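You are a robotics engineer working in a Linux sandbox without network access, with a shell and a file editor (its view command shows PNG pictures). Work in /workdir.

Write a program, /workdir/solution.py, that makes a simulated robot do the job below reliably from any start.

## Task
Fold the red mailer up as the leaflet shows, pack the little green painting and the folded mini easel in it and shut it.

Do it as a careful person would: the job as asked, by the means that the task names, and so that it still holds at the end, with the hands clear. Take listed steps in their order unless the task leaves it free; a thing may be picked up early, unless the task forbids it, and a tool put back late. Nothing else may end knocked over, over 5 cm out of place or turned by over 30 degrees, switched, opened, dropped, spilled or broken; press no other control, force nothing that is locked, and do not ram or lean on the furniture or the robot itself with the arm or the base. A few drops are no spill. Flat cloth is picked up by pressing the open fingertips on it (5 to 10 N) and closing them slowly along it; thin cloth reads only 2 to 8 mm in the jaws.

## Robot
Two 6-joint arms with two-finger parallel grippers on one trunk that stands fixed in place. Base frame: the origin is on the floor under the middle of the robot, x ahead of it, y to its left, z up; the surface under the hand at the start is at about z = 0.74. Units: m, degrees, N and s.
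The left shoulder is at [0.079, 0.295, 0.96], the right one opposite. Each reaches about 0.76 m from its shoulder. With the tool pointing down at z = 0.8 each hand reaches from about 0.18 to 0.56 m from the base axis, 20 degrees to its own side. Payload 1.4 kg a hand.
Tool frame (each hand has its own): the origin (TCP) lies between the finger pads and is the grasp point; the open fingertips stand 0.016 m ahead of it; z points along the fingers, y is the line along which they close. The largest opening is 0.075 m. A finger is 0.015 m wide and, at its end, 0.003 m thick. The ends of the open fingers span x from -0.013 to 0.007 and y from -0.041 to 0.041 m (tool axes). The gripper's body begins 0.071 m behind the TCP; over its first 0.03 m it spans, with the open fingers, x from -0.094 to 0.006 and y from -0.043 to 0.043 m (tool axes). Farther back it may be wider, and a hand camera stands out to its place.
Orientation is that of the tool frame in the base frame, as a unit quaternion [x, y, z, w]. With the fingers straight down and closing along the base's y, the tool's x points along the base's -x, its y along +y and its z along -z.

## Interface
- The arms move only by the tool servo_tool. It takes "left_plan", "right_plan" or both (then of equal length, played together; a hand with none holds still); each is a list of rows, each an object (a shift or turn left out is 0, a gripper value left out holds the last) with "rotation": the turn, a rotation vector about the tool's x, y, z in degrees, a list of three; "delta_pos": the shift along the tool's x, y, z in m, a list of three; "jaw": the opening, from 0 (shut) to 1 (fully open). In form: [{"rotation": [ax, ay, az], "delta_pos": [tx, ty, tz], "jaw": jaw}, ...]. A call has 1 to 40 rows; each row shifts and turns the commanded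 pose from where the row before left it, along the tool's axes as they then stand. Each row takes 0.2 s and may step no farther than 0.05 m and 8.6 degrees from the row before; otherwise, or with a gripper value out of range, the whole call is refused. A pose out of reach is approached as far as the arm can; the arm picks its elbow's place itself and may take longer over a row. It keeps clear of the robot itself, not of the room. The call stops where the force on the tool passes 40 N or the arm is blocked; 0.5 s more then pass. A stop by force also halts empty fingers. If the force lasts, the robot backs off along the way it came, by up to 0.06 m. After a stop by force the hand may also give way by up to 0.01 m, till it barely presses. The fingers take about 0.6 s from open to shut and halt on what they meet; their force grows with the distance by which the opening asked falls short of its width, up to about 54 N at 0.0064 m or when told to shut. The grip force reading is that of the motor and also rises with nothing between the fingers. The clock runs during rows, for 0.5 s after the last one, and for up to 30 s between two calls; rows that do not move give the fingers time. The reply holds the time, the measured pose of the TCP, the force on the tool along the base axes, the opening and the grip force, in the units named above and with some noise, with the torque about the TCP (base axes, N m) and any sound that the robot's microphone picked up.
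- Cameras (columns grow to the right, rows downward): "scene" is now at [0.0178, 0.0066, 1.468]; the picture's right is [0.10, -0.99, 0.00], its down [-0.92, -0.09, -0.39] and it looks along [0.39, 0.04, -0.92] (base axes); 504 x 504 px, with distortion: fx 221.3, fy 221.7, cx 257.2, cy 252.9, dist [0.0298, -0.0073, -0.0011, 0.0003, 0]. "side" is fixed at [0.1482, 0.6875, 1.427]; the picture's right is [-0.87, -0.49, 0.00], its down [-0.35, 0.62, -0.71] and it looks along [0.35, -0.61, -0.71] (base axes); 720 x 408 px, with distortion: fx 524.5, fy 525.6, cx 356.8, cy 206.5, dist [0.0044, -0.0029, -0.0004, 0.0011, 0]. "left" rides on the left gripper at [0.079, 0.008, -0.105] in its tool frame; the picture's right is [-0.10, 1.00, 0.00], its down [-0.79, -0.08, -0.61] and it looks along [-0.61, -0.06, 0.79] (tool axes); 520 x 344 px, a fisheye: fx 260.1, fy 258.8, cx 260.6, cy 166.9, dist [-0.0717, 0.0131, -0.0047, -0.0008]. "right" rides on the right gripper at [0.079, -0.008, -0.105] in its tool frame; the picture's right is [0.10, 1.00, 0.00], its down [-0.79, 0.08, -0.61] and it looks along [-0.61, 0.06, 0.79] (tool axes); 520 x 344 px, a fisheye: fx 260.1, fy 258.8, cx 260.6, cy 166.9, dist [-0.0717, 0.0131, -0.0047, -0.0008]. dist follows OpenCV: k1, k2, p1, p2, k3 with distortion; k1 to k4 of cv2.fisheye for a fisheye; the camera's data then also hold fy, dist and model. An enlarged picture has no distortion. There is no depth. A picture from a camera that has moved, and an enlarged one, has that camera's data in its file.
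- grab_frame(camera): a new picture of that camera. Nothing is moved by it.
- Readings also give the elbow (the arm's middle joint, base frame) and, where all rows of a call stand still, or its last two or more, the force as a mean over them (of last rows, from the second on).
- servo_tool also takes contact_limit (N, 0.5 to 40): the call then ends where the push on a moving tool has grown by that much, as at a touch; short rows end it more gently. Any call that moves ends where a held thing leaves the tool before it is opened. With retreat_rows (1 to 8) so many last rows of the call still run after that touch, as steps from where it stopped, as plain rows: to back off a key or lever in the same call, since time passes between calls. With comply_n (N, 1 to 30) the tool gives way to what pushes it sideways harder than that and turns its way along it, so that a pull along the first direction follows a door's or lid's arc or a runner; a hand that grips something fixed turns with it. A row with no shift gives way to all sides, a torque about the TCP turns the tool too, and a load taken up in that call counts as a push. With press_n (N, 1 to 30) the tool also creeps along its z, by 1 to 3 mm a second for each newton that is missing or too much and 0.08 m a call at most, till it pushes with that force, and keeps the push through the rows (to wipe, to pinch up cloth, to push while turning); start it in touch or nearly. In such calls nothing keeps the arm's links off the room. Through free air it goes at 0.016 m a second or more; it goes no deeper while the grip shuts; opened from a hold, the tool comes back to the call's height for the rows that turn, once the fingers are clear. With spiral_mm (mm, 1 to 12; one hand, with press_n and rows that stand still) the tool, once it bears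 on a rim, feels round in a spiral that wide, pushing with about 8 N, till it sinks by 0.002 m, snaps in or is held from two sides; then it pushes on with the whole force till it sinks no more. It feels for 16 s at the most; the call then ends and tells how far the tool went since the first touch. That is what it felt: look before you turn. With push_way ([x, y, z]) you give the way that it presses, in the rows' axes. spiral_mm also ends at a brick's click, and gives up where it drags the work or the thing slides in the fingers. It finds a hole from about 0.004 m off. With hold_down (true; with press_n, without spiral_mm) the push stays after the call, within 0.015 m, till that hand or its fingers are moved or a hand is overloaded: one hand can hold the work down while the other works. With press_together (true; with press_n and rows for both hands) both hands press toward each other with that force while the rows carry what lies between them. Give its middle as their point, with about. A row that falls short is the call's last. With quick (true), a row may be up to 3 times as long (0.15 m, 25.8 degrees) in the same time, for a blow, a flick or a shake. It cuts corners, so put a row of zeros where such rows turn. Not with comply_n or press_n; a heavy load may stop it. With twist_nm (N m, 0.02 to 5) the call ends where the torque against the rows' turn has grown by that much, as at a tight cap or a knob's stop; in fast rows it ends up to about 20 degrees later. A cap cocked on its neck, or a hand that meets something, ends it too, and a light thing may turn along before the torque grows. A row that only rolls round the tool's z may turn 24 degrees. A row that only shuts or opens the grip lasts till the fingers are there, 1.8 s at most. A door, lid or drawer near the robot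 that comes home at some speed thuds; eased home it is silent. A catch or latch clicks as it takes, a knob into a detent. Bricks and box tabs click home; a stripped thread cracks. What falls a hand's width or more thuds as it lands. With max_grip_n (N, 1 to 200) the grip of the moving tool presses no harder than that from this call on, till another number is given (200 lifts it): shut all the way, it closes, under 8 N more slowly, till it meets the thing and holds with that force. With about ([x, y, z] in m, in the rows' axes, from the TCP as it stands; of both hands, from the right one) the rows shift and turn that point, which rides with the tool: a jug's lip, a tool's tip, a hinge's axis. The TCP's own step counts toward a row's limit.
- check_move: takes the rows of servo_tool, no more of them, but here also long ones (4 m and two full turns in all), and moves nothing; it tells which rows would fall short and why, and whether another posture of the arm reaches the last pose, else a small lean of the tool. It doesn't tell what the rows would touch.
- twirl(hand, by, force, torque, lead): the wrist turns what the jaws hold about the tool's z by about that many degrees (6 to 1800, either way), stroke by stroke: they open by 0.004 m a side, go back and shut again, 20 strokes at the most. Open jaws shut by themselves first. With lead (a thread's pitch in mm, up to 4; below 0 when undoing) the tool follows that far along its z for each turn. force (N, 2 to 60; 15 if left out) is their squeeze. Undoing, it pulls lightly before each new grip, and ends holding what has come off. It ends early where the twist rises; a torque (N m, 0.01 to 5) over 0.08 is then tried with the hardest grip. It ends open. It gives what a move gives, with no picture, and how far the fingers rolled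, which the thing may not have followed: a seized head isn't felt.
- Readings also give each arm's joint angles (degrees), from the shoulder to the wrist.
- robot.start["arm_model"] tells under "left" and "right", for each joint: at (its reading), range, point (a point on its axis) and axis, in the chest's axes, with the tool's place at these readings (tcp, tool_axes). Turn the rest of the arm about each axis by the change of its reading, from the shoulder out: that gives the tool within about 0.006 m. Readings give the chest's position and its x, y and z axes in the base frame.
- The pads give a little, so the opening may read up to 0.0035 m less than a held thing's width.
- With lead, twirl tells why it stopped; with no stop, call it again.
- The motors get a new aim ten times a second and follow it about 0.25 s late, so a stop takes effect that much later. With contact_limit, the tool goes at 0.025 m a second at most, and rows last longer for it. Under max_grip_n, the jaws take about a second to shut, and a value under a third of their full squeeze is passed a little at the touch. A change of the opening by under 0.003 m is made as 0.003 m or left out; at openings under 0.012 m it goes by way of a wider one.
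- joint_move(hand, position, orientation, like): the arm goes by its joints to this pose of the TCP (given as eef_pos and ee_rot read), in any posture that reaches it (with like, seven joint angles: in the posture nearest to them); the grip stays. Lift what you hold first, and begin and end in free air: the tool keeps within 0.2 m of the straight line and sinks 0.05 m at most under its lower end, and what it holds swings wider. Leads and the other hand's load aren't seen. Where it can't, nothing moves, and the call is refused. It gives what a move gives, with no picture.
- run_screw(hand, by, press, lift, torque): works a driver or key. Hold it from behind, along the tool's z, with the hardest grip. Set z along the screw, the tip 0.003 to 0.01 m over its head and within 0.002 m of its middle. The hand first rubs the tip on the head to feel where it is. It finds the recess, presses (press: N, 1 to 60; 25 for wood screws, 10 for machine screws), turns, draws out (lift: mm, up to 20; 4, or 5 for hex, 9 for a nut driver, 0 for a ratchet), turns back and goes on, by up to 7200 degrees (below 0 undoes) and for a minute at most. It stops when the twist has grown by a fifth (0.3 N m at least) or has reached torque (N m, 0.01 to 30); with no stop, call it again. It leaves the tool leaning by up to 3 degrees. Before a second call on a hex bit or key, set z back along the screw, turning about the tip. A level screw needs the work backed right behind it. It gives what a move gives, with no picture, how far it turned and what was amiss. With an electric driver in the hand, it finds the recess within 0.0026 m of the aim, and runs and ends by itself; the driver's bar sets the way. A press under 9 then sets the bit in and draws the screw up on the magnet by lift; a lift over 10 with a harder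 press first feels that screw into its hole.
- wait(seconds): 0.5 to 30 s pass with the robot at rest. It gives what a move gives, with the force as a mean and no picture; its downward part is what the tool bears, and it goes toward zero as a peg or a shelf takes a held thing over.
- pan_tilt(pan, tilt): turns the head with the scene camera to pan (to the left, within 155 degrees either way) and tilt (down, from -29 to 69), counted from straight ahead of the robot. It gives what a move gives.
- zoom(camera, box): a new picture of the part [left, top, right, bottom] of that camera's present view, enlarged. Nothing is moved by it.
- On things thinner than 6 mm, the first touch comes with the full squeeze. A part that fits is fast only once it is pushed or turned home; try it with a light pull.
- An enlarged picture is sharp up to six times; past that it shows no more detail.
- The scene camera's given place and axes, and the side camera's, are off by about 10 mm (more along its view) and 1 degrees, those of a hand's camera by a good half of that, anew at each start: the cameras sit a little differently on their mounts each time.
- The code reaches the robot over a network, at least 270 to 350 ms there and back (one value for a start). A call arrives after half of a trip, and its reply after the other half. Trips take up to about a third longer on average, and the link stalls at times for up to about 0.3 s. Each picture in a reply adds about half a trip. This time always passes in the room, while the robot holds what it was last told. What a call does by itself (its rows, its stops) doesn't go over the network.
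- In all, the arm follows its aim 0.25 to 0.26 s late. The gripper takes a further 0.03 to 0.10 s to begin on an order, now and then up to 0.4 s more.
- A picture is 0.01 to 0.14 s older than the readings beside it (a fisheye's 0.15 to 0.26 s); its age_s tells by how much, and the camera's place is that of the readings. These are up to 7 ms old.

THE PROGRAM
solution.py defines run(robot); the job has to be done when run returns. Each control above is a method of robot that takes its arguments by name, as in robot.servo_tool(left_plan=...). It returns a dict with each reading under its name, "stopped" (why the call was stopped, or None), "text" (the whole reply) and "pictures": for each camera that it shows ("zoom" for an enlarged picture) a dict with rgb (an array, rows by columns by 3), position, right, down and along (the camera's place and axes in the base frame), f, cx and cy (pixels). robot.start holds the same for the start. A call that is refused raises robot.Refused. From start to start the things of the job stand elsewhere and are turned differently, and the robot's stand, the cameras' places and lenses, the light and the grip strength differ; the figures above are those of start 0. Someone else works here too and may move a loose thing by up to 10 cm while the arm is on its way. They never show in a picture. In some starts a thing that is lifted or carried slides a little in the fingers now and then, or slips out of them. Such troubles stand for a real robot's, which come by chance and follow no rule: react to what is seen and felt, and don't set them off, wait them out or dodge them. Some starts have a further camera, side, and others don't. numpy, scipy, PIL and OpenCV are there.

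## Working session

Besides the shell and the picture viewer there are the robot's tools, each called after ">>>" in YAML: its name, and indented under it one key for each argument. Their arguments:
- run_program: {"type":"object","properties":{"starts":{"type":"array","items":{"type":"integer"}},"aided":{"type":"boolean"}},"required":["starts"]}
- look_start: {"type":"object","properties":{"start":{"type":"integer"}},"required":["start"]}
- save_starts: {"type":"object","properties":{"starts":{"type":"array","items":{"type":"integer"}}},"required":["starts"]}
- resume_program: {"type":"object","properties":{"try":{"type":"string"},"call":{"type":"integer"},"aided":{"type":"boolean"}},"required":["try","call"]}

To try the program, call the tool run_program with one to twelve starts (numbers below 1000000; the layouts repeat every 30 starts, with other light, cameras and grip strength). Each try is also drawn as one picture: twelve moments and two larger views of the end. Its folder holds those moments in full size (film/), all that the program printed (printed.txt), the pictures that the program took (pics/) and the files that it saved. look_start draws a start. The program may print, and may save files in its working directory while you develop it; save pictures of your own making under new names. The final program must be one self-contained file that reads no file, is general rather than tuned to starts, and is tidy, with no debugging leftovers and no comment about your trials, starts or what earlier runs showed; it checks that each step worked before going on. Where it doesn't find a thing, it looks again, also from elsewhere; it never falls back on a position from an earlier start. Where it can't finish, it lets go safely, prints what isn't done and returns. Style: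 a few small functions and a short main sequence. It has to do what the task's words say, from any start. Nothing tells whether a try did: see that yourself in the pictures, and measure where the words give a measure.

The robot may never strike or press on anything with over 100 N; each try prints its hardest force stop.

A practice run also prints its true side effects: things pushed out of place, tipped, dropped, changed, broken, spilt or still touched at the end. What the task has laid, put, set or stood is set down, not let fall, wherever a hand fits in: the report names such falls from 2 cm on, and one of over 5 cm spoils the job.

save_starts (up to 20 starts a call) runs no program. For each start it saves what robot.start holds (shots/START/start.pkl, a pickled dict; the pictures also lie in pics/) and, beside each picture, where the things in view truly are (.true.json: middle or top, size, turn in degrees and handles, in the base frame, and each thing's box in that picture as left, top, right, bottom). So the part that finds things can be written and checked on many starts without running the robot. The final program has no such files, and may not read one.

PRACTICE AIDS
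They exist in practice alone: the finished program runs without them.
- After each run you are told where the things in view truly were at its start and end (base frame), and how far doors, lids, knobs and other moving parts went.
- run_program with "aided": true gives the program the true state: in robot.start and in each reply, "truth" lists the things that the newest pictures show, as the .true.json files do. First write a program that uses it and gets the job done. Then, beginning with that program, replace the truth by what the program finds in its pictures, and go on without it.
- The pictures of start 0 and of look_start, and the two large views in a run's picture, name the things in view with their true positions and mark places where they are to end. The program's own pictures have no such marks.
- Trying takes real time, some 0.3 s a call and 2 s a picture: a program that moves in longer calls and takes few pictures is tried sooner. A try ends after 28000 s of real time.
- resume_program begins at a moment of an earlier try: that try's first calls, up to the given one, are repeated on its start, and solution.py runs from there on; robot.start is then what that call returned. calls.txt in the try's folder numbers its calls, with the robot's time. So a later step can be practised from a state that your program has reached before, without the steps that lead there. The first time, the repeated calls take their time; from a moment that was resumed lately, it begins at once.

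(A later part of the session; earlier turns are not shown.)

```bash
cd /workdir; cat src/i_goods.py src/j_drag.py src/k_crease.py
```

```text
# ---------------------------------------------------------------- moving the goods

def reaching(at, pitch, heading, **more):
    """Fingers pitched down along a heading, with the camera under them and their lowest corner at `at`."""
    z = cos(pitch) * cos(heading), cos(pitch) * sin(heading), -sin(pitch)
    return goal(at, z, -UP, point=(6, 0, 0), **more)


def locate(rig, item):
    """Where an item lies, seen from the head or else from the right hand."""
    arm = rig.right
    for heading in (None, 30, 0, -30):
        if heading is None:
            centre, half, camera = (480, -130), 370, "scene"
            view = rig.overhead(centre, half)
        else:
            centre, half, camera = arm.points[0][:2] + 480 * np.array([cos(heading), sin(heading)]), 240, arm.name
            rig.fly({arm: reaching((*centre, TABLE + 260), 70, heading, gap=FULL_GAP)}, rest=2)
            view = rig.hand_view(arm)
        place = item.find(view, rig.tints[camera], centre, half)
        if place is not None:
            return place
    raise Failed(f"the {item.name} is nowhere to be seen")


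def hovering(arm, g):
    return replace(g, at=g.at + 70 * UP - 15 * unit((g.at - arm.points[0]) * [1, 1, 0]))


def plan_grasp(arm, item, place):
    """The squarest grip within reach on an item lying there, and how far short of its middle that is."""
    radial = arm.bearing(place[:3, 3])
    along = radial + wrap(yaw_of(place) - radial, 180)
    waist = -item.waist * cos(along - yaw_of(place))
    ways = [(abs(askew) + abs(short - waist) + abs(53 - pitch) / 4, askew, short, pitch)
            for askew in range(-50, 51, 10) for short in (waist, 14, 23, 32) for pitch in (53, 48, 65, 80)]
    for _, askew, short, pitch in sorted(ways):
        g = reaching(place[:3, 3] - short * np.array([cos(along), sin(along), 0]), pitch, along + askew, gap=FULL_GAP)
        if arm.reaches(g, hovering(arm, g)):
            return g, short
    raise Failed(f"the {item.name} lies out of reach")


def pick(rig, item):
    """Take an item up in the right hand, just clear of the table."""
    arm = rig.right
    place = locate(rig, item)
    0 and log(item.name, 'scene', place[:2, 3], round(yaw_of(place)), round(item.score, 2))
    for _ in range(3):
        rig.fly({arm: hovering(arm, plan_grasp(arm, item, place)[0])}, rest=2)
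        expected, place = place, item.find(rig.hand_view(arm), rig.tints[arm.name], place[:3, 3], 130)
        if place is None:
            raise Failed(f"the {item.name} is no longer where it was")
        if np.linalg.norm((place - expected)[:3, 3]) < 15:
            break
    g, short = plan_grasp(arm, item, place)
    rig.play({arm: [g.raised(35), g.raised(3), g.pushing(-UP)]}, 10)
    rig.grip(arm, 0, 25)
    log('gap', arm.gap, arm.force[2], end=' ')
    rig.play({arm: [arm.goal.raised(22)]}, 8)
    check_held(arm, item)
    return g, short


def check_held(arm, item):
    if arm.gap < item.width / 2:
        raise Failed(f"the {item.name} is not in the hand")


def set_down(rig, item, g):
    """Lower the held item till it rests, and draw the fingers up off it."""
    arm = rig.right
    rig.play({arm: [g.raised(8), replace(g, push=-3 * UP)]}, 10)
    check_held(arm, item)
    0 and log('down', arm.gap, arm.force, apply(arm.true_pose(), TIP) - g.at)
    rig.grip(arm, min(FULL_GAP, arm.gap + 10))
    rig.play({arm: [arm.goal.raised(90)]}, 15)


def put_aside(rig, item, spot):
    arm = rig.right
    g = pick(rig, item)[0]
    g = reaching((*spot, TABLE), np.degrees(np.arcsin(-g.R[2, 2])), arm.bearing(spot))
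    rig.fly({arm: g.raised(22)})
    set_down(rig, item, g)
    park(rig, arm)


def pack(rig, item):
    arm = rig.right
    short = pick(rig, item)[1]
    g = reaching((item.berth, 1 - short, CARD), 53, 90).moved(rig.box)
    rig.fly({arm: replace(g, at=apply(rig.box, (150, 1, 28)))})
    rig.play({arm: [replace(g, at=apply(rig.box, (135, 1, 80))), g.raised(74)]}, 25)
    check_held(arm, item)
    set_down(rig, item, g)
    park(rig, arm)


# ---------------------------------------------------------------- making room

def survey_table(rig):
    """How far from the robot the table begins, and where it stops being free behind the blank."""
    grid = level_grid((500, WORK_PLACE[1, 3]), 380, 4)[:, 65:-65]
    rgb = rig.overhead(grid.mean((0, 1)), 380).plan(grid)
    bare = np.linalg.norm(tint(cv2.blur(rgb, (3, 3))) - rig.tints["scene"], axis=-1) < 0.1
    free = cv2.medianBlur(np.uint8(bare | (redness(rgb) > 0.1)), 7).mean(1) > 0.85
    blocked, middle = grid[~free, 0, 0], apply(rig.box, BLANK_MIDDLE)[0]
    return blocked[blocked < middle - 120].max(initial=0), blocked[blocked > middle + 120].min(initial=900)


def work_place(rig, farthest=430):
    """Where the mailer is to lie: within both hands' reach, and as far as can be on the free table."""
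    near, far = rig.table
    place = WORK_PLACE.copy()
    place[0, 3] = np.clip(max(min(place[0, 3], far - 300), near + 108), 380, farthest)
    return place


def trail(box, handle, shift, turn):
    """The way to pull a point of the blank for it to trail toward a shift and turn, and what is left."""
    points, middle = [apply(box, handle)], apply(box, BLANK_MIDDLE)
    for _ in range(8):
        lever = np.cross(UP, points[-1] - middle)
        step = shift + np.radians(turn) * lever
        step /= max(1, np.linalg.norm(step) / 18)
        turned = lever @ step / (GYRATION ** 2 + lever @ lever)
        moved = step - turned * lever
        middle, shift, turn = middle + moved, shift - moved, turn - np.degrees(turned)
        points.append(points[-1] + step)
    return points, np.hypot(np.linalg.norm(shift), GYRATION * np.radians(turn))


def plan_drag(rig, shift, turn, weight):
    """The arm and the goals of the best pull within reach."""
    flat = [panel for name, panel in PANELS.items() if folded(rig.angles)[name][2, 2] > cos(15)]
    handles = [BLANK_MIDDLE + CARD * UP + 25 * unit(shift) @ rig.box[:3, :3]]
    handles += [(*(panel.outline.min(0) + panel.outline.max(0)) / 2, CARD) for panel in flat]
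    for points, _ in sorted((trail(rig.box, handle, shift, turn) for handle in handles), key=lambda way: way[1]):
        push = 3 * unit(points[-1] - points[0]) - weight * UP
        for arm in sorted(rig.arms, key=lambda arm: np.linalg.norm(points[-1] - arm.points[1])):
            goals = [reaching(point, 78, arm.bearing(point), push=push) for point in points]
            if np.min(points, 0)[0] > rig.table[0] + 30 and arm.reaches(goals[0].raised(70), goals[-1].raised(70), *goals):
                return arm, goals
    raise Failed("the mailer lies out of reach")


def drag_blank(rig, place):
    """Slide the blank to its place under the fingertips: first along, then round."""
    weight, before = 8, np.inf
    for _ in range(20):
        look(rig, lost=True)
        shift, turn = apply(place, BLANK_MIDDLE) - apply(rig.box, BLANK_MIDDLE), wrap(yaw_of(place) - yaw_of(rig.box))
        if np.linalg.norm(shift / (10, 16, 1)) < 1 and abs(turn) < 3.5:
            return
        left = np.hypot(np.linalg.norm(shift), GYRATION * np.radians(turn))
        weight, before = min(14, weight + 2 * (left > 0.85 * before)), left
        arm, goals = plan_drag(rig, 1.25 * shift, 1.25 * turn * (np.linalg.norm(shift) < 70), weight)
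        rig.fly({arm: goals[0].raised(70)})
        rig.play({arm: [goals[0].raised(6), replace(goals[0], push=-weight * UP)]}, 12)
        rig.play({arm: goals}, 20)
        log(f'{arm.name[0]}{weight}:{left:.0f}', end=' ')
        rig.play({arm: [goals[-1].raised(70)]}, 20)
        park(rig, arm)
    raise Failed("the mailer does not slide to where both hands can fold it")


# ---------------------------------------------------------------- creasing the blank

U, V = np.eye(3)[:2]


def on(panel, point, **angles):
    """Where a point of a panel is at these angles, given by kind of crease."""
    return apply(folded({name: angles.get(name.split()[-1], 0) for name in CREASES})[panel], point)


def rise(rig, *arms):
    """Take the hands up off the mailer and out to its sides."""
    rig.both({arm: [rig.aim(arm).raised(4)] for arm in arms}, pace=7)
    rig.both({arm: [rig.aim(arm).raised(max(0, 120 - rig.aim(arm).at[2]))] for arm in arms}, pace=40)
    rig.travel({arm: goal((225, -30, 170), (-0.3, 0, -1), gap=arm.goal.gap) for arm in arms})


def hold_down(rig, arm, u, v):
    """Pin the blank to the table, with the wrist leant out of the other hand's way."""
    g = goal((u, v, 2), (-0.65, np.interp(v, (-80, 0, 20, 80), (0.25, 0, 0, 0.7)), -1), U)
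    rig.go(arm, g.raised(90), g.raised(20), pace=40)
    rig.go(arm, g.raised(3), pace=8)
    rig.press(arm, g, 21)


def lever(hinge, v, angle, radius, lean, inward=0, onward=0, lift=0):
    """Shut fingers with their flat against a panel that stands at `angle` on a crease along v."""
    out, ahead = U * cos(angle) + UP * sin(angle), UP * cos(angle) - U * sin(angle)
    z = -sin(lean), np.interp(v, (-80, 0, 80), (-0.1, 0, 0.38)), -cos(lean)
    return goal((hinge, v, lift) + radius * out, z, push=onward * ahead - inward * out, point=(0, 2, 0))


def pry(rig, arm, hinge, edge, v):
    """Lift a flat panel's edge off the table by the friction of the fingers pushed against it."""
    at, r = partial(lever, hinge, v), edge - hinge
    g = at(0, r + 6, -5)
    rig.go(arm, g.raised(90), g.raised(20), pace=40)
    rig.go(arm, g.raised(5), g.pushing(-7 * UP), at(0, r, -5, 13, -7), pace=5)
    rig.go(arm, *[at(a, r, -5 - 0.4 * a, 10, 1) for a in range(5, 51, 5)], pace=8)
    rig.go(arm, at(45, r + 15, -8), at(15, r + 15, 10), pace=15)


def crease_ear(rig, arm, end):
    """Lay an ear right over, so that it springs back to stand upright."""
    v = 78 * end
    at = partial(lever, 85, v)
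    hold_down(rig, rig.other(arm), 25, v)
    pry(rig, arm, 85, 137, v)
    over = [at(a, 40, 25, lift=a / 35) for a in range(20, 181, 20)]
    rig.go(arm, at(4, 60, 25), at(6, 44, 25), *over, at(180, 40, 25, onward=4, lift=5), pace=12)
    rig.go(arm, *[at(a, 40, 25, lift=5) for a in range(160, 59, -25)], pace=25)
    rise(rig, *rig.arms)


def curl_side(rig, arm):
    """Bend the end of a side wall up far enough for a finger to get under it."""
    hold_down(rig, rig.other(arm), 45, 15)
    pry(rig, arm, 154, 210.5, 0)
    rise(rig, *rig.arms)


def on_ear(end, spot, gap, angle, inward=0, onward=0, off=0):
    """Fingers laid across an ear's edge, with its wall at `angle`; end is 1 at the back, -1 in front."""
    at = on("right back ear", (*spot, CARD / 2), back=angle, ear=94)
    out, flip = unit((at - (0, 56.5, CARD / 2)) * [0, 1, 1]), np.array([1, end, 1])
    pitch, flank = np.interp(angle, (0, 60), (42, 30)), gap / 2 or np.interp(angle, (50, 70), (-5, 5))
    return goal((at + off * out) * flip, (-cos(pitch), 0.09 * (gap > 0), -sin(pitch)), -UP,
                (onward * np.cross(U, out) - inward * out) * flip, gap, point=(6, -end * flank, -22))


def crease_wall(rig, arm, end):
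    """Stand the front or back wall up by its ear; it springs halfway back."""
    at = partial(on_ear, end, (124, 105), 0)
    hold_down(rig, rig.other(arm), 30, 0)
    rig.go(arm, at(0, off=15).raised(70), at(0, off=15), pace=30)
    rig.go(arm, at(0, 3), *[at(a, 6.5, 4 + 0.7 * end) for a in (*range(0, 91, 10), 97)])
    rig.go(arm, *[at(a, 2) for a in (85, 70, 55)], at(42), at(42, off=15), pace=15)
    rise(rig, *rig.arms)
```

```bash
cd /workdir; cat src/l_tray.py src/m_lid.py dev/harness.py dev/g1.py
```

```text
# ---------------------------------------------------------------- putting up the tray

def front_grip(angle, gap, height=32):
    slant = max(angle, 78)
    return goal(on("front", (48, -56.5 - height, CARD / 2), front=angle), (-0.5, cos(slant), -sin(slant)), U, gap=gap)


def pinch_front(rig, arm):
    """Stand the front wall up between the fingers, and hold the mailer by it."""
    g = front_grip(rig.angles["front"], 40, 42).shifted(-5 * V)
    rig.go(arm, g.raised(90), g.raised(40), pace=40)
    rig.go(arm, g, pace=12)
    rig.go(arm, front_grip(60, 26, 38), front_grip(75, 14, 34), front_grip(89, 8), pace=7)
    rig.go(arm, front_grip(89, 0), front_grip(89, 0).pushing(-10 * UP), rest=2)
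    require(1 < arm.gap < 5, "the front wall is not between the fingers")


def let_go_front(rig, arm):
    rig.go(arm, front_grip(89, 0), front_grip(89, 12), rest=2)
    rig.go(arm, front_grip(89, 12, 75), pace=12)
    rise(rig, arm)


def hold_ears(rig, arm):
    """Draw the back wall up by its ear and bear on both ears of this side, which keeps both walls up."""
    at, first = partial(on_ear, 1, (103, 112.5), 62), rig.angles["back"]
    rig.go(arm, at(first, off=12).raised(60), at(first, off=12), pace=30)
    rig.go(arm, at(first, 6), *[at(first + t * (92 - first), 10, 7 * t) for t in np.linspace(0, 1, 9)], pace=7)
    g = replace(at(92), at=at(92).at * [1, 0, 1])
    rig.go(arm, g.pushing(-5 * V - 8 * UP), pace=5)
    rig.press(arm, g.pushing(-3 * V), 26, pace=5)


def straddle(u, z, gap, pitch=25, lean=0):
    """Fingers either side of a side wall, the inner one at (u, z)."""
    along = -sin(lean), sin(pitch) * cos(lean), -cos(pitch) * cos(lean)
    return goal((u, -8, z), along, gap=gap, point=(0, gap / 2 + 1, 0))


def raise_side(rig, arm):
    """Get a finger under a side wall's curled end and swing the whole side upright."""
    def at(angle):
        opened = ramp(angle, 40, 90)
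        return straddle(91.2 + 108 * cos(angle), 108 * sin(angle), 50 * opened, 25 * opened, 35 * ramp(angle, 90, 30))

    under = [straddle(u, z, 0, 0, 35) for u, z in ((222, 3), (207, 3), (200, 14))]
    rig.go(arm, under[0].raised(90), under[0].raised(20), pace=40)
    rig.go(arm, *under, pace=6)
    rig.go(arm, *map(at, range(20, 91, 10)))


def roll_side(rig, arm):
    """Roll the inner wall over the ears with one finger while the other keeps the outer wall up."""
    def at(angle):
        r = np.interp(angle, (0, 45, 90, 150), (42, 38, 40, 51))
        u = 88.2 - 6.8 * ramp(angle, 0, 90) - r * sin(angle) + 3 * cos(angle)
        return straddle(u, 60.4 + r * cos(angle) + 3 * sin(angle), 50 if angle <= 90 else 90 - u)

    rig.go(arm, *map(at, (*range(15, 91, 15), *range(100, 151, 10))),
           straddle(64, 9, 26), straddle(74, 11, 16), straddle(84, 13, 0), pace=12, rest=4)


def side_grip(z, gap):
    return goal((85, -8, z), (0, sin(25), -cos(25)), gap=gap)


def seat_side(rig, arm):
    """Draw the pinched side wall down and press on its top, so that its tabs click into their slots."""
    rig.go(arm, side_grip(13, 0).pushing(-15 * UP))
    rig.grip(arm, 0, 7)
    rig.go(arm, side_grip(8, 0).pushing(-14 * UP), pace=3)
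    rig.go(arm, side_grip(9, 0))
    rig.grip(arm, 24)
    rig.go(arm, side_grip(75, 24), side_grip(75, 4), pace=15, rest=1)
    rig.go(arm, side_grip(65, 4), pace=6)
    rig.press(arm, side_grip(64, 4), 25, pace=6, rest=2)
    rig.go(arm, side_grip(65, 4), side_grip(80, 4), pace=15)


def hold_side(rig, arm):
    rig.go(arm, side_grip(80, 26), side_grip(25, 26), side_grip(25, 0), side_grip(25, 0).pushing(-8 * UP), pace=12)


def let_go_side(rig, arm):
    rig.grip(arm, 20)
    rig.go(arm, rig.aim(arm).raised(70), pace=15)
    rise(rig, arm)


# ---------------------------------------------------------------- shutting the lid

def sideways(at, pitch, yaw=0, **more):
    """Fingers that come in from the side, with the camera under them."""
    return goal(at, (-cos(pitch) * cos(yaw), cos(pitch) * sin(yaw), -sin(pitch)), -UP, **more)


def outside(panel, spot, off=0, **angles):
    """A point this far off the outer face of a part of the lid, and the way into that face."""
    at = on(panel, (*spot, -off), back=90, **angles)
    return at, on(panel, (*spot, 1 - off), back=90, **angles) - at


def hold_lid(rig, arm):
    g = sideways((66, 57, 105), 30, gap=40)
    rig.travel({arm: g.backed(95)})
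    rig.go(arm, g, pace=15)
    rig.go(arm, g.opened(0), rest=2)
    rig.go(arm, g.opened(0).pushing(-8 * UP))
    require(1 < arm.gap < 5, "the lid is not between the fingers")


def let_go_lid(rig, arm):
    rig.grip(arm, 30)
    rig.go(arm, rig.aim(arm).backed(0), rig.aim(arm).backed(90), pace=15)


def crease_wing(rig, arm):
    """Fold a wing flat on the lid with one finger, and end pinching both with the other behind."""
    def at(angle, off=1):
        point, inward = outside("right wing", (np.interp(angle, (90, 170), (116, 106)), 167), off, wing=angle)
        gap = min(56, 66 - point[1]) if angle > 90 else 56
        return sideways(point, 26, push=3 * inward * (angle < 130 and off == 1), gap=gap, point=(0, gap / 2 + 1, 0))

    pinch = sideways((56, 54, 102), 25)
    rig.travel({arm: at(0, 18).backed(35)})
    rig.go(arm, at(0, 18), *map(at, range(0, 151, 15)), pinch, pinch.pushing(-8 * UP), rest=2)


def let_go_wing(rig, arm):
    rig.grip(arm, 20)
    rig.go(arm, sideways((56, 54, 102), 25, gap=20), sideways((64, 30, 105), 25, gap=FULL_GAP),
           sideways((100, 30, 120), 28, gap=FULL_GAP), pace=12)


def crease_flap(rig, arm):
    def at(angle, force=7, off=2):
        point, inward = outside("flap", (25, 268), off, flap=angle)
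        return sideways(point, 40, 5, push=force * inward)

    rig.travel({arm: at(0, 0, 15).backed(60)})
    rig.go(arm, at(0, 0, 15), at(0, 0), *map(at, range(10, 91, 10)))
    rig.go(arm, at(70, 3), at(45, 0), at(45, 0, 20).backed(60), pace=20)
    rise(rig, arm)


def hold_top(rig, arm):
    """Bear on the top of a side wall, clear of the lid's way."""
    g = sideways((85, -24, 62), 30, gap=36, point=(6, 0, 0))
    rig.travel({arm: g.backed(40).raised(30)})
    rig.go(arm, g.raised(10), g, pace=8)
    rig.press(arm, g, 22)


def guide(rig, arm, *goals):
    """Go through the goals one by one, making up for how far the fingers trailed at the last."""
    lead = np.zeros(3)
    for g in goals:
        rig.go(arm, g.shifted(lead), pace=8)
        lead = np.clip(lead - 0.8 * (rig.tip(arm) - g.at), -15, 15)


def tuck(rig, arm):
    """Bring the lid down with one finger while the other keeps the flap bent in, then press it home."""
    def hand(at, lean, gap, finger, push):
        R = spin(U * lean)
        return goal(at, R @ (-1, 0, -1), R @ -UP, push, gap, (6, finger * gap / 2, 0))

    def by_flap(lid, flap, force, off=0):
        point, inward = outside("flap", (-15, 262), off, lid=lid, flap=flap)
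        return hand(point, np.interp(flap, (60, 116), (5, -12)), 58, 1, force * inward)

    def by_both(lid):
        low, in_flap = outside("flap", (-15, 259), lid=lid, flap=116)
        high, in_lid = outside("lid", (-15, np.interp(lid, (5, 60), (200, 185))), lid=lid)
        span = high - low
        return hand(high, np.degrees(np.arctan2(span[2], span[1])), np.linalg.norm(span), -1, 4 * in_flap + 3 * in_lid)

    def by_lid(lid, force):
        point, inward = outside("lid", (-15, 185), lid=lid)
        return hand(point, -8, 62, -1, force * inward)

    other, first = rig.other(arm), by_flap(0, rig.angles["flap"], 0, 25)
    rig.travel({arm: first.shifted(130 * U)})
    rig.go(arm, first, pace=30)
    guide(rig, arm, by_flap(0, rig.angles["flap"], 0), by_flap(7, 80, 2), by_flap(5, 100, 3), by_flap(0, 116, 4),
          *map(by_both, (5, 17, 30, 42, 52, 60, 69)))
    rig.go(arm, by_lid(71, 6), pace=6)
    rig.go(other, rig.aim(other).raised(4), rig.aim(other).raised(4).backed(40), pace=8)
    rig.go(arm, by_lid(90, 15), pace=6)
    rise(rig, arm)
    rise(rig, other)
import pickle,glob,os
np.set_printoptions(precision=1,suppress=True,linewidth=200)
TN={'front wall':'front','back wall':'back','lid':'lid','tuck flap':'flap'}
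def tname(n):
    n=n[11:];return TN.get(n) or n.replace(' wall top',' top').replace(' wall','').replace('lid wing','wing')
def short(n): return ''.join(w[0] for w in n.split()) if ' ' in n else n
def truth_of(r):
    t=r.get('truth') or []
    if isinstance(t,dict): t=t.get('things',t)
    return {x['name']:x for x in t}
_play=Rig.play
def _p(s,*a,**k):
    n=len(s.heard)
    try: return _play(s,*a,**k)
    finally:
        for l in s.heard[n:].split('\n'):
            if any(w in l.lower() for w in('reach','stopped in','click','thud','sound','heard','crack','left the')): print('   >>',l[:170])
Rig.play=_p
_take=Rig.take;FMAX={}
def _t(s,r):
    _take(s,r)
    for a in s.arms: FMAX[a.name[0]]=max(FMAX.get(a.name[0],0),np.linalg.norm(a.force))
    return r
Rig.take=_t
def real(rig): return type(rig.robot).__name__!='Sim'
def zoom_at(rig,cam,at=(0,20,50),r=190):
    p=rig.cams[cam];C=np.array([p['right'],p['down'],p['along']])@(apply(rig.box,at)-np.array(p['position'])*1000)
    c=C[:2]/C[2]*p['f']+[p['cx'],p['cy']];w=r*p['f']/C[2];h=w*(1 if cam=='scene' else .7)
    return rig.robot.zoom(camera=cam,box=[c[0]-w,c[1]-h,c[0]+w,c[1]+h])
def true_state(rig,reply=None):
    if not real(rig):
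        B=rig.robot.body('base');return planar(*B[:2,3],np.degrees(np.arctan2(B[1,0],B[0,0])),740),rig.robot.angles(),0
    T=truth_of(reply or rig.robot.wait(seconds=.5));m=T.get('red mailer')
    return (planar(*np.array(m['centre'][:2])*1000,m['yaw'],740) if m else rig.box),{tname(n):t['now'] for n,t in T.items() if 'now' in t and 'red' in n},m and m['tilt']
def note(rig,tag,cam=None,**k):
    hs=' '.join('%s%s f%s g%.1f'%(a.name[0].upper(),(rig.tip(a)-rig.aim(a).at).round().astype(int),(rig.box[:3,:3].T@a.force*[a.side,1,1]).round().astype(int),a.gap) for a in rig.arms)
    if not real(rig): return rig.robot.note(tag+(' '+hs if tag[-1]=='*' else ''))
    r=None
    for c in (cam or '').split(): r=zoom_at(rig,c,**k) if c in('scene','side') else rig.robot.grab_frame(camera=c)
    B,A,tilt=true_state(rig,r);D=inverse(rig.box)@B
    print(tag,'| box %.0f %.0f y%.0f t%s |'%(*D[:2,3],unspin(D[:3,:3])[2],tilt),' '.join('%s=%.0f'%(short(n),A[n]) for n in CREASES if abs(A.get(n,0))>1.5),'|',hs)
def true_look(rig):
    B,A,_=true_state(rig,zoom_at(rig,'scene') if real(rig) else None);rig.box=B;rig.angles.update(A)
def save(rig,tag=''):
    if not real(rig): return
    r=rig.robot.wait(seconds=.5)
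    pickle.dump(({k:v for k,v in vars(rig).items() if k not in('robot','left','right','arms')},[dict(vars(a),goal=vars(a.goal)) for a in rig.arms]),open('/workdir/tmp/s2_%s_%s.pkl'%(r['t'],r['right_eef_pos'][0]),'wb'));open('saved.txt','a').write('SAVED %s %s\n'%(tag,r['t']))
def load(robot):
    st=dict(robot.start);s0=pickle.load(open('/workdir/shots/14/start.pkl','rb'))
    class R: start={**s0,**st,**({'pictures':s0['pictures']} if st['t'] else {})}
    rig=Rig(R);rig.robot=robot
    if not real(rig): look(rig);return rig
    if st['t']==0: rig.cams=st['pictures'];return rig
    f=min(sorted(glob.glob('/workdir/tmp/s[t2]_*.pkl'),key=os.path.getmtime)[::-1],key=lambda f:abs(float(f.split('_')[1])-st['t'])+1000*abs(float(f.split('_')[2][:-4])-st['right_eef_pos'][0]))
    S=pickle.load(open(f,'rb'))
    if 'st_' in f:
        rig.box=pose(S['B'][:3,:3],S['B'][:3,3]*1000);rig.cams={'scene':S['sc'],'side':S['side']}
        for a in rig.arms: a.offsets=np.degrees(S['dq'][a.name]);a.shift=S['db'][a.name]*1000;a.anchor();T=S['cmd'][a.name];a.command=pose(T[:3,:3],T[:3,3]*1000)
    else:
        vars(rig).update(S[0])
        for a,v in zip(rig.arms,S[1]): a.effort=1.;vars(a).update(v);a.goal=Goal(**a.goal)
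    return rig
def log(*a,**k): print(*[round(float(x),2) if isinstance(x,(float,np.floating)) else x for x in a],**k)
def true_look(rig,tag=''):
    if not real(rig):
        B,A,_=true_state(rig);rig.box=B;rig.angles.update(A);return
    z=rig.robot.zoom;got=[]
    class P:
        def zoom(s,**k): got.append(z(**k));return got[-1]
    rob,rig.robot=rig.robot,P();v=rig.overhead(apply(rig.box,(0,130,0)),275);rig.robot=rob
    B,A,tilt=true_state(rig,got[0]);before=rig.box,dict(rig.angles)
    if tilt is not None: rig.box=rig.W@B
    rig.angles.update(A);rig.looks=getattr(rig,'looks',0)+1
    v.rgb=v.rgb.astype('u1');pickle.dump((tag,vars(v),before,(rig.box,dict(rig.angles),tilt),[vars(a) for a in rig.arms if 0],[a.true_pose() for a in rig.arms]),open('look_%02d.pkl'%rig.looks,'wb'))
    D=inverse(before[0])@rig.box
    print(tag,'| box %.0f %.0f y%.0f t%s |'%(*D[:2,3],yaw_of(D),tilt),' '.join('%s=%.0f'%(short(n),A[n]) for n in A if abs(A[n]-before[1][n])>2.5),'| g %.1f %.1f f %.0f %.0f'%(rig.right.gap,rig.left.gap,FMAX.pop('r',0),FMAX.pop('l',0)))
def run(robot):
    rig=Rig(robot);L,R=rig.left,rig.right;rig.cams=robot.start['pictures']
    find_blank(rig);rig.cams['scene']=rig.head
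    calibrate_arms(rig);rig.table=survey_table(rig);log('table',*rig.table,(rig.box-true_state(rig)[0])[:2,3]);save(rig,'cal')
    for item,y in ((PAINTING,-420),(EASEL,-330)):
        for k in range(2):
            try: put_aside(rig,item,(max(400,rig.table[0]+70),y));break
            except Failed as e: print('FAILED',e);rig.play({R:[replace(R.goal.raised(80),gap=75)]},15);park(rig,R)
    save(rig,'aside');rig.table=survey_table(rig);log(*rig.table);drag_blank(rig,work_place(rig,500));save(rig,'room')
    calibrate_arms(rig);rig.W=rig.box@inverse(true_state(rig)[0])
    rise(rig,L,R);save(rig,'cal2')
    def again(rig):
        if rig.box[0,3]>441: park(rig,L,R);drag_blank(rig,work_place(rig));rise(rig,L,R)
    S=[(crease_ear,R,-1),(crease_ear,L,-1),(again,),(crease_ear,R,1),(crease_ear,L,1),(curl_side,L),(crease_wall,R,1),(crease_wall,R,-1),(curl_side,R),(hold_down,L,45,15),(pinch_front,R),(rise,L),(hold_ears,L),(let_go_front,R),(raise_side,R),(roll_side,R),(seat_side,R),(hold_side,R),(rise,L),(raise_side,L),(roll_side,L),(seat_side,L),(rise,L),(let_go_side,R),(park,R),(pack,PAINTING),(pack,EASEL),(rise,R),(hold_lid,L),(crease_wing,R),(let_go_lid,L),(crease_wing,L),(let_go_wing,R),(crease_flap,R),(hold_top,R),(let_go_wing,L),(tuck,L)]
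    try:
        for f,*a in S:
            f(rig,*a)
            if f in(again,hold_down): continue
            true_look(rig,f.__name__);save(rig,f.__name__)
            if np.linalg.norm((rig.box-work_place(rig))[:2,3])>90 or abs(yaw_of(rig.box)+90)>30: raise Failed('astray')
    except Failed as e: print('FAILED',f.__name__,e)
```

```bash
cd /workdir; cat dev/sim.py dev/t1.py dev/kin.py dev/v.py dev/e10.py tmp/k.py; ls runs | tail -5; ./sv 070_start5
```

```text
"""Own rough physics model with the robot's interface."""
import re, mujoco, pickle, numpy as np, cv2, copy, collections
from scipy.spatial import ConvexHull
for f in ('a_geo','b_arm','c_model'): exec(open(f'/workdir/src/{f}.py').read())
np.set_printoptions(precision=1,suppress=True,linewidth=200)
def S(a): return ' '.join('%.6g'%x for x in np.ravel(a))
LIMIT={'front':95,'back':95,'lid':120,'flap':175,'ear':172,'wing':175,'outer':95,'top':100,'inner':125}
LEN={'front':170,'back':170,'lid':155,'flap':145,'ear':54,'wing':101,'outer':113,'top':107,'inner':107}
def finger_parts():
    sec=lambda z,t,x0:[(x,y,z) for x in (x0,6) for y in (0,t)]
    L=[(16,.8,-4.5),(15,1.8,-6),(-14,6.5,-35),(-33,14,-54),(-46,21,-76),(-52,22,-94),(-68,22,-94)]
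    return [np.array(sum((sec(*L[i]) for i in ii),[]),float) for ii in ((0,1,2),(2,3),(3,4),(4,5,6))]
class Sim:
    class Refused(Exception): pass
    def __init__(s,box=(380,0,-90),angles={},seed=0,err=0.,my=1.0,mu=.9,items=True,verbose=True):
        rng=np.random.default_rng(seed);s.verbose=verbose
        st=pickle.load(open('/workdir/shots/14/start.pkl','rb'));s.st=st
        s.arms={h:Arm(h,st) for h in ('left','right')};s.meshes={}
        def mesh(name,V,attr,col):
            V=np.array(V,float);s.meshes[name]=(V,ConvexHull(V).simplices,col);return f'<geom name="{name}" type="mesh" mesh="{name}" {attr}/>'
        def cyl(a,b,r):
            R=axes(np.subtract(b,a),[.3,.5,.1]);t=np.arange(0,360,36);c=np.c_[cos(t),sin(t),0*t]@R.T*r;return np.vstack([c+a,c+b])
        def cub(lo,hi): return [(x,y,z) for x in (lo[0],hi[0]) for y in (lo[1],hi[1]) for z in (lo[2],hi[2])]
        X='';act='';eq=''
        for h,a in s.arms.items():
            bit=2 if h=='left' else 4;c=f'contype="{bit}" conaffinity="{9+6-bit}" priority="1" friction="{mu}" mass="0.02"'
            H=h[0].upper();off=rng.normal(size=3)*err*[1,1,.5]
            X+=f'<body pos="{S(off/1000)}" gravcomp="1">'
            for i in range(6):
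                k=np.degrees(STIFFNESS[i])/1000
                X+=f'<body gravcomp="1"><inertial pos="{S(a.points[i]/1000)}" mass=".2" diaginertia="1e-3 1e-3 1e-3"/><joint name="{h}{i}" pos="{S(a.points[i]/1000)}" axis="{S(a.axes[i])}" damping="{k*.06}" armature="{k*.0005}" frictionloss="{k*np.radians(FRICTION_LAG[i]+.04)*rng.uniform(1-.2*err,1+.2*err)}"/>'
                act+=f'<position joint="{h}{i}" kp="{k*(1-.1*(err>0))}"/>'
                if i in (1,2,3,4): X+=mesh(f'{H}.link{i}',cyl(a.points[i],a.points[i+1],32),c,(200,200,200) if i<3 else (80,80,80))
            T=a.tool;q=Rotation.from_matrix(T[:3,:3]).as_quat()[[3,0,1,2]]
            X+=f'<body name="{h}" gravcomp="1" pos="{S(T[:3,3]/1000)}" quat="{S(q)}">'
            g=(90,90,90);y=8*-a.side
            X+=mesh(H+'.plate',cub((-94,-40,-90),(6,40,-68)),c,g)+mesh(H+'.motor',cyl((-44,0,-90),(-44,0,-195),29),c,g)+mesh(H+'.stalk',cub((-20,-7,-128),(80,7,-114)),c,g)+mesh(H+'.cam',cub((72,y-14,-132),(104,y+14,-100)),c,g)
            for k,n in ((1,'a'),(-1,'b')):
                X+=f'<body gravcomp="1"><joint name="{h}{n}" type="slide" axis="0 {k} 0" range="0 .0375" damping="400" armature="5"/>'+''.join(mesh(f'{H}.{n}{i}',V*[1,k,1],c,(60,70,110) if k>0 else (70,70,70)) for i,V in enumerate(finger_parts()))+'</body>'
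            act+=f'<position joint="{h}a" kp="34000" forcerange="-108 108"/>';eq+=f'<joint joint1="{h}a" joint2="{h}b" solref=".004 1" solimp=".99 .999 .001"/>'
            X+='</body>'*8
        def panel(n):
            p=PANELS[n];o=p.outline.copy()
            if n=='base': o=o*[87/88.2,1]
            x=mesh(n,np.vstack([np.c_[o,np.full(len(o),z)] for z in (.05,CARD-.05)]),'contype="8" conaffinity="9" density="160" friction=".4"',(215,70,60))
            if p.parent:
                x=f'<body name="{n}"><joint name="{n}" pos="{S(np.r_[p.pivot,CARD/2]/1000)}" axis="{p.outward[1]} {-p.outward[0]} 0" range="0 {LIMIT[n.split()[-1]]}" damping="{LEN[n.split()[-1]]*3e-5}" armature="2e-5" stiffness="1" solreflimit=".004 1"/>'+x
            return x+''.join(panel(c) for c in PANELS if PANELS[c].parent==n)+'</body>'
        X+=f'<body name="base" pos="{box[0]/1000} {box[1]/1000} .74" euler="0 0 {box[2]}"><freejoint name="box"/>'+panel('base')
        for side,k in (('right',1),('left',-1)): eq+=f'<connect name="{side}" body1="{side} inner" body2="base" anchor="{k*.213} 0 .0014" active="false" solref=".01 1"/>'
        if items:
            for n,sz,p in (('painting',(26,37.5,8.5),(.33,-.33)),('easel',(24,45,9),(.5,-.33))):
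                X+=f'<body name="{n}" pos="{S(p)} {.74+sz[2]/1000}"><freejoint/>'+mesh(n,cub(-np.array(sz),sz),'contype="8" conaffinity="9" mass=".025" friction=".5"',(150,190,60))+'</body>'
        xml=f'''<mujoco><option timestep=".002" integrator="implicitfast" cone="elliptic" impratio="10" noslip_iterations="3"><flag multiccd="enable"/></option><default><geom solref=".004 1" solimp=".99 .999 .001"/></default>
        <asset>{''.join(f'<mesh name="{n}" vertex="{S(v[0]/1000)}"/>' for n,v in s.meshes.items())}</asset>
        <worldbody><geom name="table" type="plane" size="1 1 1" pos="0 0 .74" friction=".4"/>{X}</worldbody><actuator>{act}</actuator><equality>{eq}</equality></mujoco>'''
        s.m=m=mujoco.MjModel.from_xml_string(xml);s.d=d=mujoco.MjData(m)
        i=m.joint('box').dofadr[0];m.dof_armature[i:i+6]=[.1]*3+[3e-4]*3;mujoco.mj_setConst(m,d)
        for side,k in (('right',1),('left',-1)): m.eq(side).data[3:6]=[k*.0814,0,.0014]
        s.jid=np.array([m.joint(n).id for n in CREASES]);s.qa=m.jnt_qposadr[s.jid]
        s.My=np.array([LEN[n.split()[-1]]*(1.15 if ' ' in n else 2.) for n in CREASES])*1e-3*my;s.rest=np.array([angles.get(n,0.) for n in CREASES],float);d.qpos[s.qa]=np.radians(s.rest)
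        s.cmd={h:a.chain(a.zero)[0] for h,a in s.arms.items()};s.qc={h:a.zero.copy() for h,a in s.arms.items()};s.jaw={h:1. for h in s.arms}
        for i,h in enumerate(s.arms):
            d.ctrl[7*i+6]=.0375
            for n in 'ab': d.joint(h+n).qpos=.0375
        s.touch={};s.frames=[];s.sounds=[];s.creases();mujoco.mj_forward(m,d);s.start=dict(st,**s.reply())
    def creases(s):
        th=np.degrees(s.d.qpos[s.qa]);r=np.maximum(s.rest,(th-11.5)/1.72)
        s.rest=r=np.minimum(r,(th+6.9)/(1-.6*.77))
        s.m.jnt_stiffness[s.jid]=s.My/np.radians(11.5+.77*r);s.m.qpos_spring[s.qa]=np.radians(r)
    def body(s,n): b=s.d.body(n);return pose(b.xmat.reshape(3,3),b.xpos*1000)
    def angles(s): return dict(zip(CREASES,np.degrees(s.d.qpos[s.qa])))
    def advance(s,T,target=None):
        d,m=s.d,s.m;a=d.ctrl.copy();n=int(round(T/.01));f=np.zeros(6)
        for i in range(n):
            if target is not None: d.ctrl[:]=a+(target-a)*(i+1)/n
            s.creases();mujoco.mj_step(m,d,5)
            if i%5==4:
                acc=collections.defaultdict(float)
                for j,(g1,g2) in enumerate(d.contact.geom):
                    if m.geom_priority[g1] or m.geom_priority[g2]:
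                        mujoco.mj_contactForce(m,d,j,f);acc['|'.join(sorted([m.geom(g1).name,m.geom(g2).name]))]+=np.linalg.norm(f[:3])
                for k,v in acc.items(): s.touch[k]=max(s.touch.get(k,0),v)
                for side,k in (('right',1),('left',-1)):
                    e=m.eq(side).id
                    if not d.eq_active[e] and np.linalg.norm(apply(inverse(s.body('base'))@s.body(side+' inner'),[k*213,0,1.4])-[k*81.4,0,1.4])<2: d.eq_active[e]=1;s.sounds.append('click')
    def reply(s):
        r={'t':s.d.time,'stopped':None,'text':' '.join(s.sounds)};s.sounds=[]
        for h,a in s.arms.items():
            q=a.zero+np.degrees([s.d.joint(f'{h}{i}').qpos[0] for i in range(6)]);T,A,P=a.chain(q)
            J=np.vstack([np.cross(A,T[:3,3]-P).T/1000,A.T]);i=7*(h=='right')
            r.update({h+'_eef_pos':T[:3,3]/1000,h+'_ee_rot':Rotation.from_matrix(T[:3,:3]).as_quat(),h+'_joint angles':np.insert(q,2,0),h+'_finger_gap':2*s.d.joint(h+'a').qpos[0],h+'_force':-np.linalg.lstsq(J.T,s.d.actuator_force[i:i+6],rcond=1e-3)[0][:3]})
        return r
    def wait(s,seconds): s.advance(seconds);return s.reply()
    def joint_move(s,hand,position,orientation,like=None):
        s.cmd[hand]=pose(Rotation.from_quat(orientation).as_matrix(),np.array(position)*1000);return s.wait(.3)
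    def gap(s):
        t=np.linspace(0,1,9)[:,None];r=np.repeat([62,62,50,50],9);B=[]
        for h,a in s.arms.items():
            P=a.chain(s.qc[h])[2];B.append(np.vstack([P[i]*(1-t)+P[i+1]*t for i in (1,2,3,4)]))
        return (np.linalg.norm(B[0][:,None]-B[1][None],axis=2)-r[:,None]-r[None]).min()
    def servo_tool(s,left_plan=None,right_plan=None,max_grip_n=None):
        plans={h:p for h,p in (('left',left_plan),('right',right_plan)) if p}
        for k in range(max(map(len,plans.values()))):
            c=s.d.ctrl.copy()
            for h,p in plans.items():
                r=dict({'delta_pos':[0,0,0],'rotation':[0,0,0]},**p[k]);a=s.arms[h];i=7*(h=='right');only='rotation' not in p[k]
                if max_grip_n: s.m.actuator_forcerange[i+6]=np.array([-2,2])*min(54,max_grip_n)
                assert np.linalg.norm(r['delta_pos'])<=.05 and np.linalg.norm(r['rotation'])<=8.6,r
                s.cmd[h]=s.cmd[h]@pose(spin(r['rotation']),np.array(r['delta_pos'])*1000);s.qc[h],ok=a.solve(s.cmd[h],s.qc[h])
                mg=np.minimum(s.qc[h]-a.limits[0],a.limits[1]-s.qc[h])
                if mg.min()<6: key=f'!{h}J{mg.argmin()+1}';s.touch[key]=max(s.touch.get(key,0),6-mg.min())
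                c[i:i+6]=np.radians(s.qc[h]-a.zero);c[i+6]=r['jaw']*.0375-.003*(r['jaw']==0)
            g=s.gap()
            if g<10: s.touch['!arms']=max(s.touch.get('!arms',0),10-g)
            s.advance(.8 if only else .2,c)
        s.advance(.3);return s.reply()
    def state(s):
        B=s.body('base');sh=lambda n:''.join(w[0] for w in n.split()) if ' ' in n else n
        return 'box %.0f %.0f %.0f y%.0f t%.0f '%(*B[:2,3],B[2,3]-740,np.degrees(np.arctan2(B[1,0],B[0,0])),np.degrees(np.arccos(min(1,B[2,2]))))+' '.join('%s=%.0f'%(sh(n),a) for n,a in s.angles().items() if abs(a)>2)
    def note(s,tag,draw=True):
        if s.verbose: print(f'{tag}: {s.state()} ::',' '.join('%s=%.0f'%(k.replace(' ','_'),v) for k,v in sorted(s.touch.items()) if v>.3 and not re.search(getattr(s,'quiet','^$'),k)))
        s.touch={}
        if draw and s.verbose: s.frames.append((tag,s.d.xpos.copy(),s.d.xmat.copy()))
    def draw(s,fr,eye,at,W=440,H=340,f=900):
        tag,xp,xm=fr;R=axes(np.subtract(at,eye),np.cross(np.subtract(at,eye),UP));C=inverse(pose(R,eye))
        img=np.full((H,W,3),(150,185,155),'u1');Z=np.zeros((H,W))
        for n,(V,F,col) in s.meshes.items():
            b=s.m.geom(n).bodyid[0];P=apply(C@pose(xm[b].reshape(3,3),xp[b]*1000),V)
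            if n[2:] in('link1','link2') or P[:,2].min()<30: continue
            uv=P[:,:2]/P[:,2:]*f+[W/2,H/2]
            for t in F:
                lo=np.maximum(uv[t].min(0).astype(int),0);hi=np.minimum(uv[t].max(0).astype(int)+2,[W,H])
                if (hi<=lo).any(): continue
                N=unit(np.cross(P[t[1]]-P[t[0]],P[t[2]]-P[t[0]]));dd=N@P[t[0]]
                if abs(dd)<1: continue
                mk=np.zeros((hi-lo)[::-1],'u1');cv2.fillConvexPoly(mk,((uv[t]-lo)*16).astype('i4'),1,shift=4)
                yy,xx=np.mgrid[lo[1]:hi[1],lo[0]:hi[0]];iz=np.minimum(((xx-W/2)/f*N[0]+(yy-H/2)/f*N[1]+N[2])/dd,1/P[t,2].min())
                z=Z[lo[1]:hi[1],lo[0]:hi[0]];k=(mk>0)&(iz>z);z[k]=iz[k]
                img[lo[1]:hi[1],lo[0]:hi[0]][k]=np.clip(np.array(col)*(.7+.45*np.sign(dd)*(N@unit([.5,.7,.5])))*(1+.08*(len(n)%3-1)),0,255)
        cv2.putText(img,tag,(4,14),0,.5,(0,0,0));return img
    def film(s,pick=None,eye=(-450,-250,420),at=(0,0,40),cols=4,W=380,H=290,f=620):
        fr=s.frames if pick is None else [s.frames[i] for i in pick] if not isinstance(pick,slice) else s.frames[pick]
        c=fr[0][1][s.m.body('base').id]*1000;im=[s.draw(x,c+eye,c+at,W,H,f) for x in fr];im+=[im[0]*0]*(-len(im)%cols)
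        cv2.imwrite('/workdir/tmp/a.png',np.vstack([np.hstack(im[i:i+cols]) for i in range(0,len(im),cols)])[...,::-1])
import sys;sys.path.insert(0,'dev')
from sim import *
for f in ('src/d_rig.py','dev/harness.py','dev/chor.py'): exec(open(f).read())
class Sim:
    """kinematics only: records margins of the commanded path"""
    class Refused(Exception): pass
    def __init__(s):
        s.start=pickle.load(open('/workdir/shots/14/start.pkl','rb'));s.M={};s.step=''
    def attach(s,rig):
        s.rig=rig;s.cmd={a.name:a.command for a in rig.arms};s.q={a.name:a.solve(a.command,a.aimed)[0] for a in rig.arms}
    def put(s,k,v,at=None):
        k=s.step,k
        if v<s.M.get(k,(1e9,))[0]: s.M[k]=v,at
    def reply(s):
        r={'stopped':None,'text':''}
        for a in s.rig.arms:
            q=a.aimed-a.offsets;T=a.chain(q)[0];h=a.name
            r.update({h+'_eef_pos':T[:3,3]/1000,h+'_ee_rot':Rotation.from_matrix(T[:3,:3]).as_quat(),h+'_joint angles':np.insert(q,2,0),h+'_finger_gap':a.goal.gap/1000,h+'_force':np.zeros(3)})
        return r
    def wait(s,**k): return s.reply()
    joint_move=wait
    def servo_tool(s,left_plan=None,right_plan=None,**k):
        t=np.linspace(0,1,9)[:,None];r=np.repeat([62,62,50,50],9);P=dict(left=left_plan,right=right_plan);at=None
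        for i in range(len(left_plan or right_plan)):
            for a in s.rig.arms:
                h=a.name
                if not P[h] or 'rotation' not in P[h][i]: continue
                w=P[h][i];s.cmd[h]=s.cmd[h]@pose(spin(w['rotation']),np.array(w['delta_pos'])*1000);q0=s.q[h];q=s.q[h]=a.solve(s.cmd[h],s.q[h])[0]
                at=tuple(int(x) for x in apply(inverse(s.rig.box)@s.cmd[h],TIP));m=np.abs(q-a.limits).min(0)
                s.put(h[0]+'J%d'%(JOINTS[m.argmin()]+1),m.min()-4,at);s.put(h[0]+'elbow',q[2]-ELBOW,at)
                s.put(h[0]+'stand',np.linalg.norm(((s.cmd[h]@a.mount)[[0,2],3]-STAND_EDGE).clip(0))-75,at)
                s.put(h[0]+'row',min(8.3-np.linalg.norm(w['rotation']),49-1000*np.linalg.norm(w['delta_pos']),25-np.abs(q-q0).max()),at)
            Q=[np.vstack([p[i]*(1-t)+p[i+1]*t for i in (1,2,3,4)]) for p in [a.chain(s.q[a.name])[2] for a in s.rig.arms]]
            s.put('arms',(np.linalg.norm(Q[0][:,None]-Q[1][None],axis=2)-r[:,None]-r[None]).min()-ARMS,at)
        return s.reply()
    def report(s,below=0): return ' '.join('%s.%s=%.0f%s'%(*k,v[0],str(v[1]).replace(' ','')) for k,v in s.M.items() if v[0]<below)
ELBOW,ARMS=37,5
import pickle,json,glob,sys,time,re
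for f in sorted(glob.glob('/workdir/src/*.py')): exec(compile(open(f).read(),f,'exec'))
np.set_printoptions(precision=1,suppress=True,linewidth=200)
def shot(k):
    st=pickle.load(open(f'/workdir/shots/{k}/start.pkl','rb'));T={}
    for f in glob.glob(f'/workdir/shots/{k}/pics/*.true.json'):
        t=json.load(open(f));t=t.get('things',t) if isinstance(t,dict) else t
        T.update({x['name']:x for x in t})
    return st,T
def show(ims,cols,out='/workdir/tmp/a.png'):
    ims=[np.clip(i,0,255).astype('u1') for i in ims];ims+=[ims[0]*0]*(-len(ims)%cols)
    cv2.imwrite(out,np.vstack([np.hstack(ims[i:i+cols]) for i in range(0,len(ims),cols)])[...,::-1])
def label(im,t):
    im=np.ascontiguousarray(np.clip(im,0,255).astype('u1'));cv2.putText(im,str(t),(3,14),0,.5,(0,0,255),1);return im
def pic(f):
    d=json.load(open(f[:-4]+'.json'));d=d.get('camera',d) if isinstance(d.get('camera'),dict) else d;d['rgb']=cv2.imread(f)[...,::-1];return d
def overlay(v,box,angles,k=1):
    im=cv2.resize(v.rgb,None,fx=k,fy=k).clip(0,255).astype('u1')
    for T,p in zip(panel_poses(box,angles),PANELS.values()):
        o=np.vstack([np.linspace(a,b,6) for a,b in panel_sides(p)])
        cv2.polylines(im,[np.int32(((v.pixels(apply(T,np.insert(o,2,1.4,1)))+.5)*k-.5)*16)],True,(0,255,255),1,cv2.LINE_AA,4)
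    return im
FLAT=dict.fromkeys(CREASES,0.)
def sub(f,a,b):
    s=open(f).read();assert a in s,(f,a);open(f,'w').write(s.replace(a,b))
def old_rig(k,t):
    class R: start=shot(k%30)[0]
    rig=Rig(R);rig.nominal={a.name:a.mount for a in rig.arms}
    S=pickle.load(open(sorted(glob.glob(f'/workdir/tmp/s2_{t}_*'))[-1],'rb'));vars(rig).update(S[0])
    for a,v in zip(rig.arms,S[1]): vars(a).update(v)
    return rig
def hand_pic(rig,f):
    a=rig.right if 'right' in f else rig.left;v=View(pic(f))
    q=a.solve(v.pose@inverse(rig.nominal[a.name]),np.array((0,40,100,45,90,0.)))[0];v.pose=a.true_pose(q)@a.mount;return v
def run(robot):
    rig=load(robot);L,R=rig.left,rig.right
    def at(a,*k): return on_ear(1,a,(124,105),0,*k)
    note(rig,'start');hold_down(rig,L,35,0);note(rig,'held')
    rig.go(R,at(0,0,15).raised(70),at(0,0,15),pace=30);note(rig,'over')
    try:
        for g in (at(0,3),*[at(a,5,0,2.5) for a in range(0,61,10)]):
            rig.go(R,g);note(rig,'w')
    except Failed as e: print(e)
    note(rig,'end','left scene side' if 'side' in rig.cams else 'left scene')
exec(open('dev/v.py').read())
exec(open('dev/kin.py').read())
require=lambda *a:0;ELBOW,ARMS=42,15
HOLD=lambda v:(-.6,0,-1);TILT=(0,0,.27);FLAPWAY=(40,-5)
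ALL=lambda L,R:[(crease_ear,a,e) for a in (R,L) for e in (1,-1)]+[(curl_side,L),(crease_wall,R,1),(crease_wall,R,-1),(curl_side,R),(hold_down,L,45,15),(pinch_front,R),(rise,L),(hold_ears,L),(let_go_front,R),(raise_side,R),(roll_side,R),(seat_side,R),(hold_side,R),(rise,L),(raise_side,L),(roll_side,L),(seat_side,L),(rise,L),(let_go_side,R),(hold_lid,L),(crease_wing,R),(let_go_lid,L),(crease_wing,L),(let_go_wing,R),(crease_flap,R),(hold_top,R),(let_go_wing,L),(tuck,L)]
def check(box,seq=ALL,below=0):
    s=Sim();rig=Rig(s);s.attach(rig);L,R=rig.left,rig.right;rig.box=planar(*box,740);rig.angles.update(front=44,back=35,flap=55)
    park(rig,L,R);rise(rig,L,R)
    for f,*a in seq(L,R):
        s.step=f.__name__+(str(a[1]) if len(a)==2 and type(a[1])==int else '')
        try: f(rig,*a)
        except Failed as e: print(s.step,e);s.attach(rig)
    return s.report(below)
if len(sys.argv)>1:
    for b in eval(sys.argv[1]): print(b,check(b))
070_start1
070_start10
070_start17
070_start4
070_start5
/workdir/runs/070_start5
cal:45 aside:68 room:95 cal2:136 crease_ear:151 crease_ear:166 crease_ear:181 crease_ear:196 curl_side:209 crease_wall:221 crease_wall:233 curl_side:246 pinch_front:256 rise:261 hold_ears:268 let_go_front:275 raise_side:280 roll_side:283 seat_side:295 
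```

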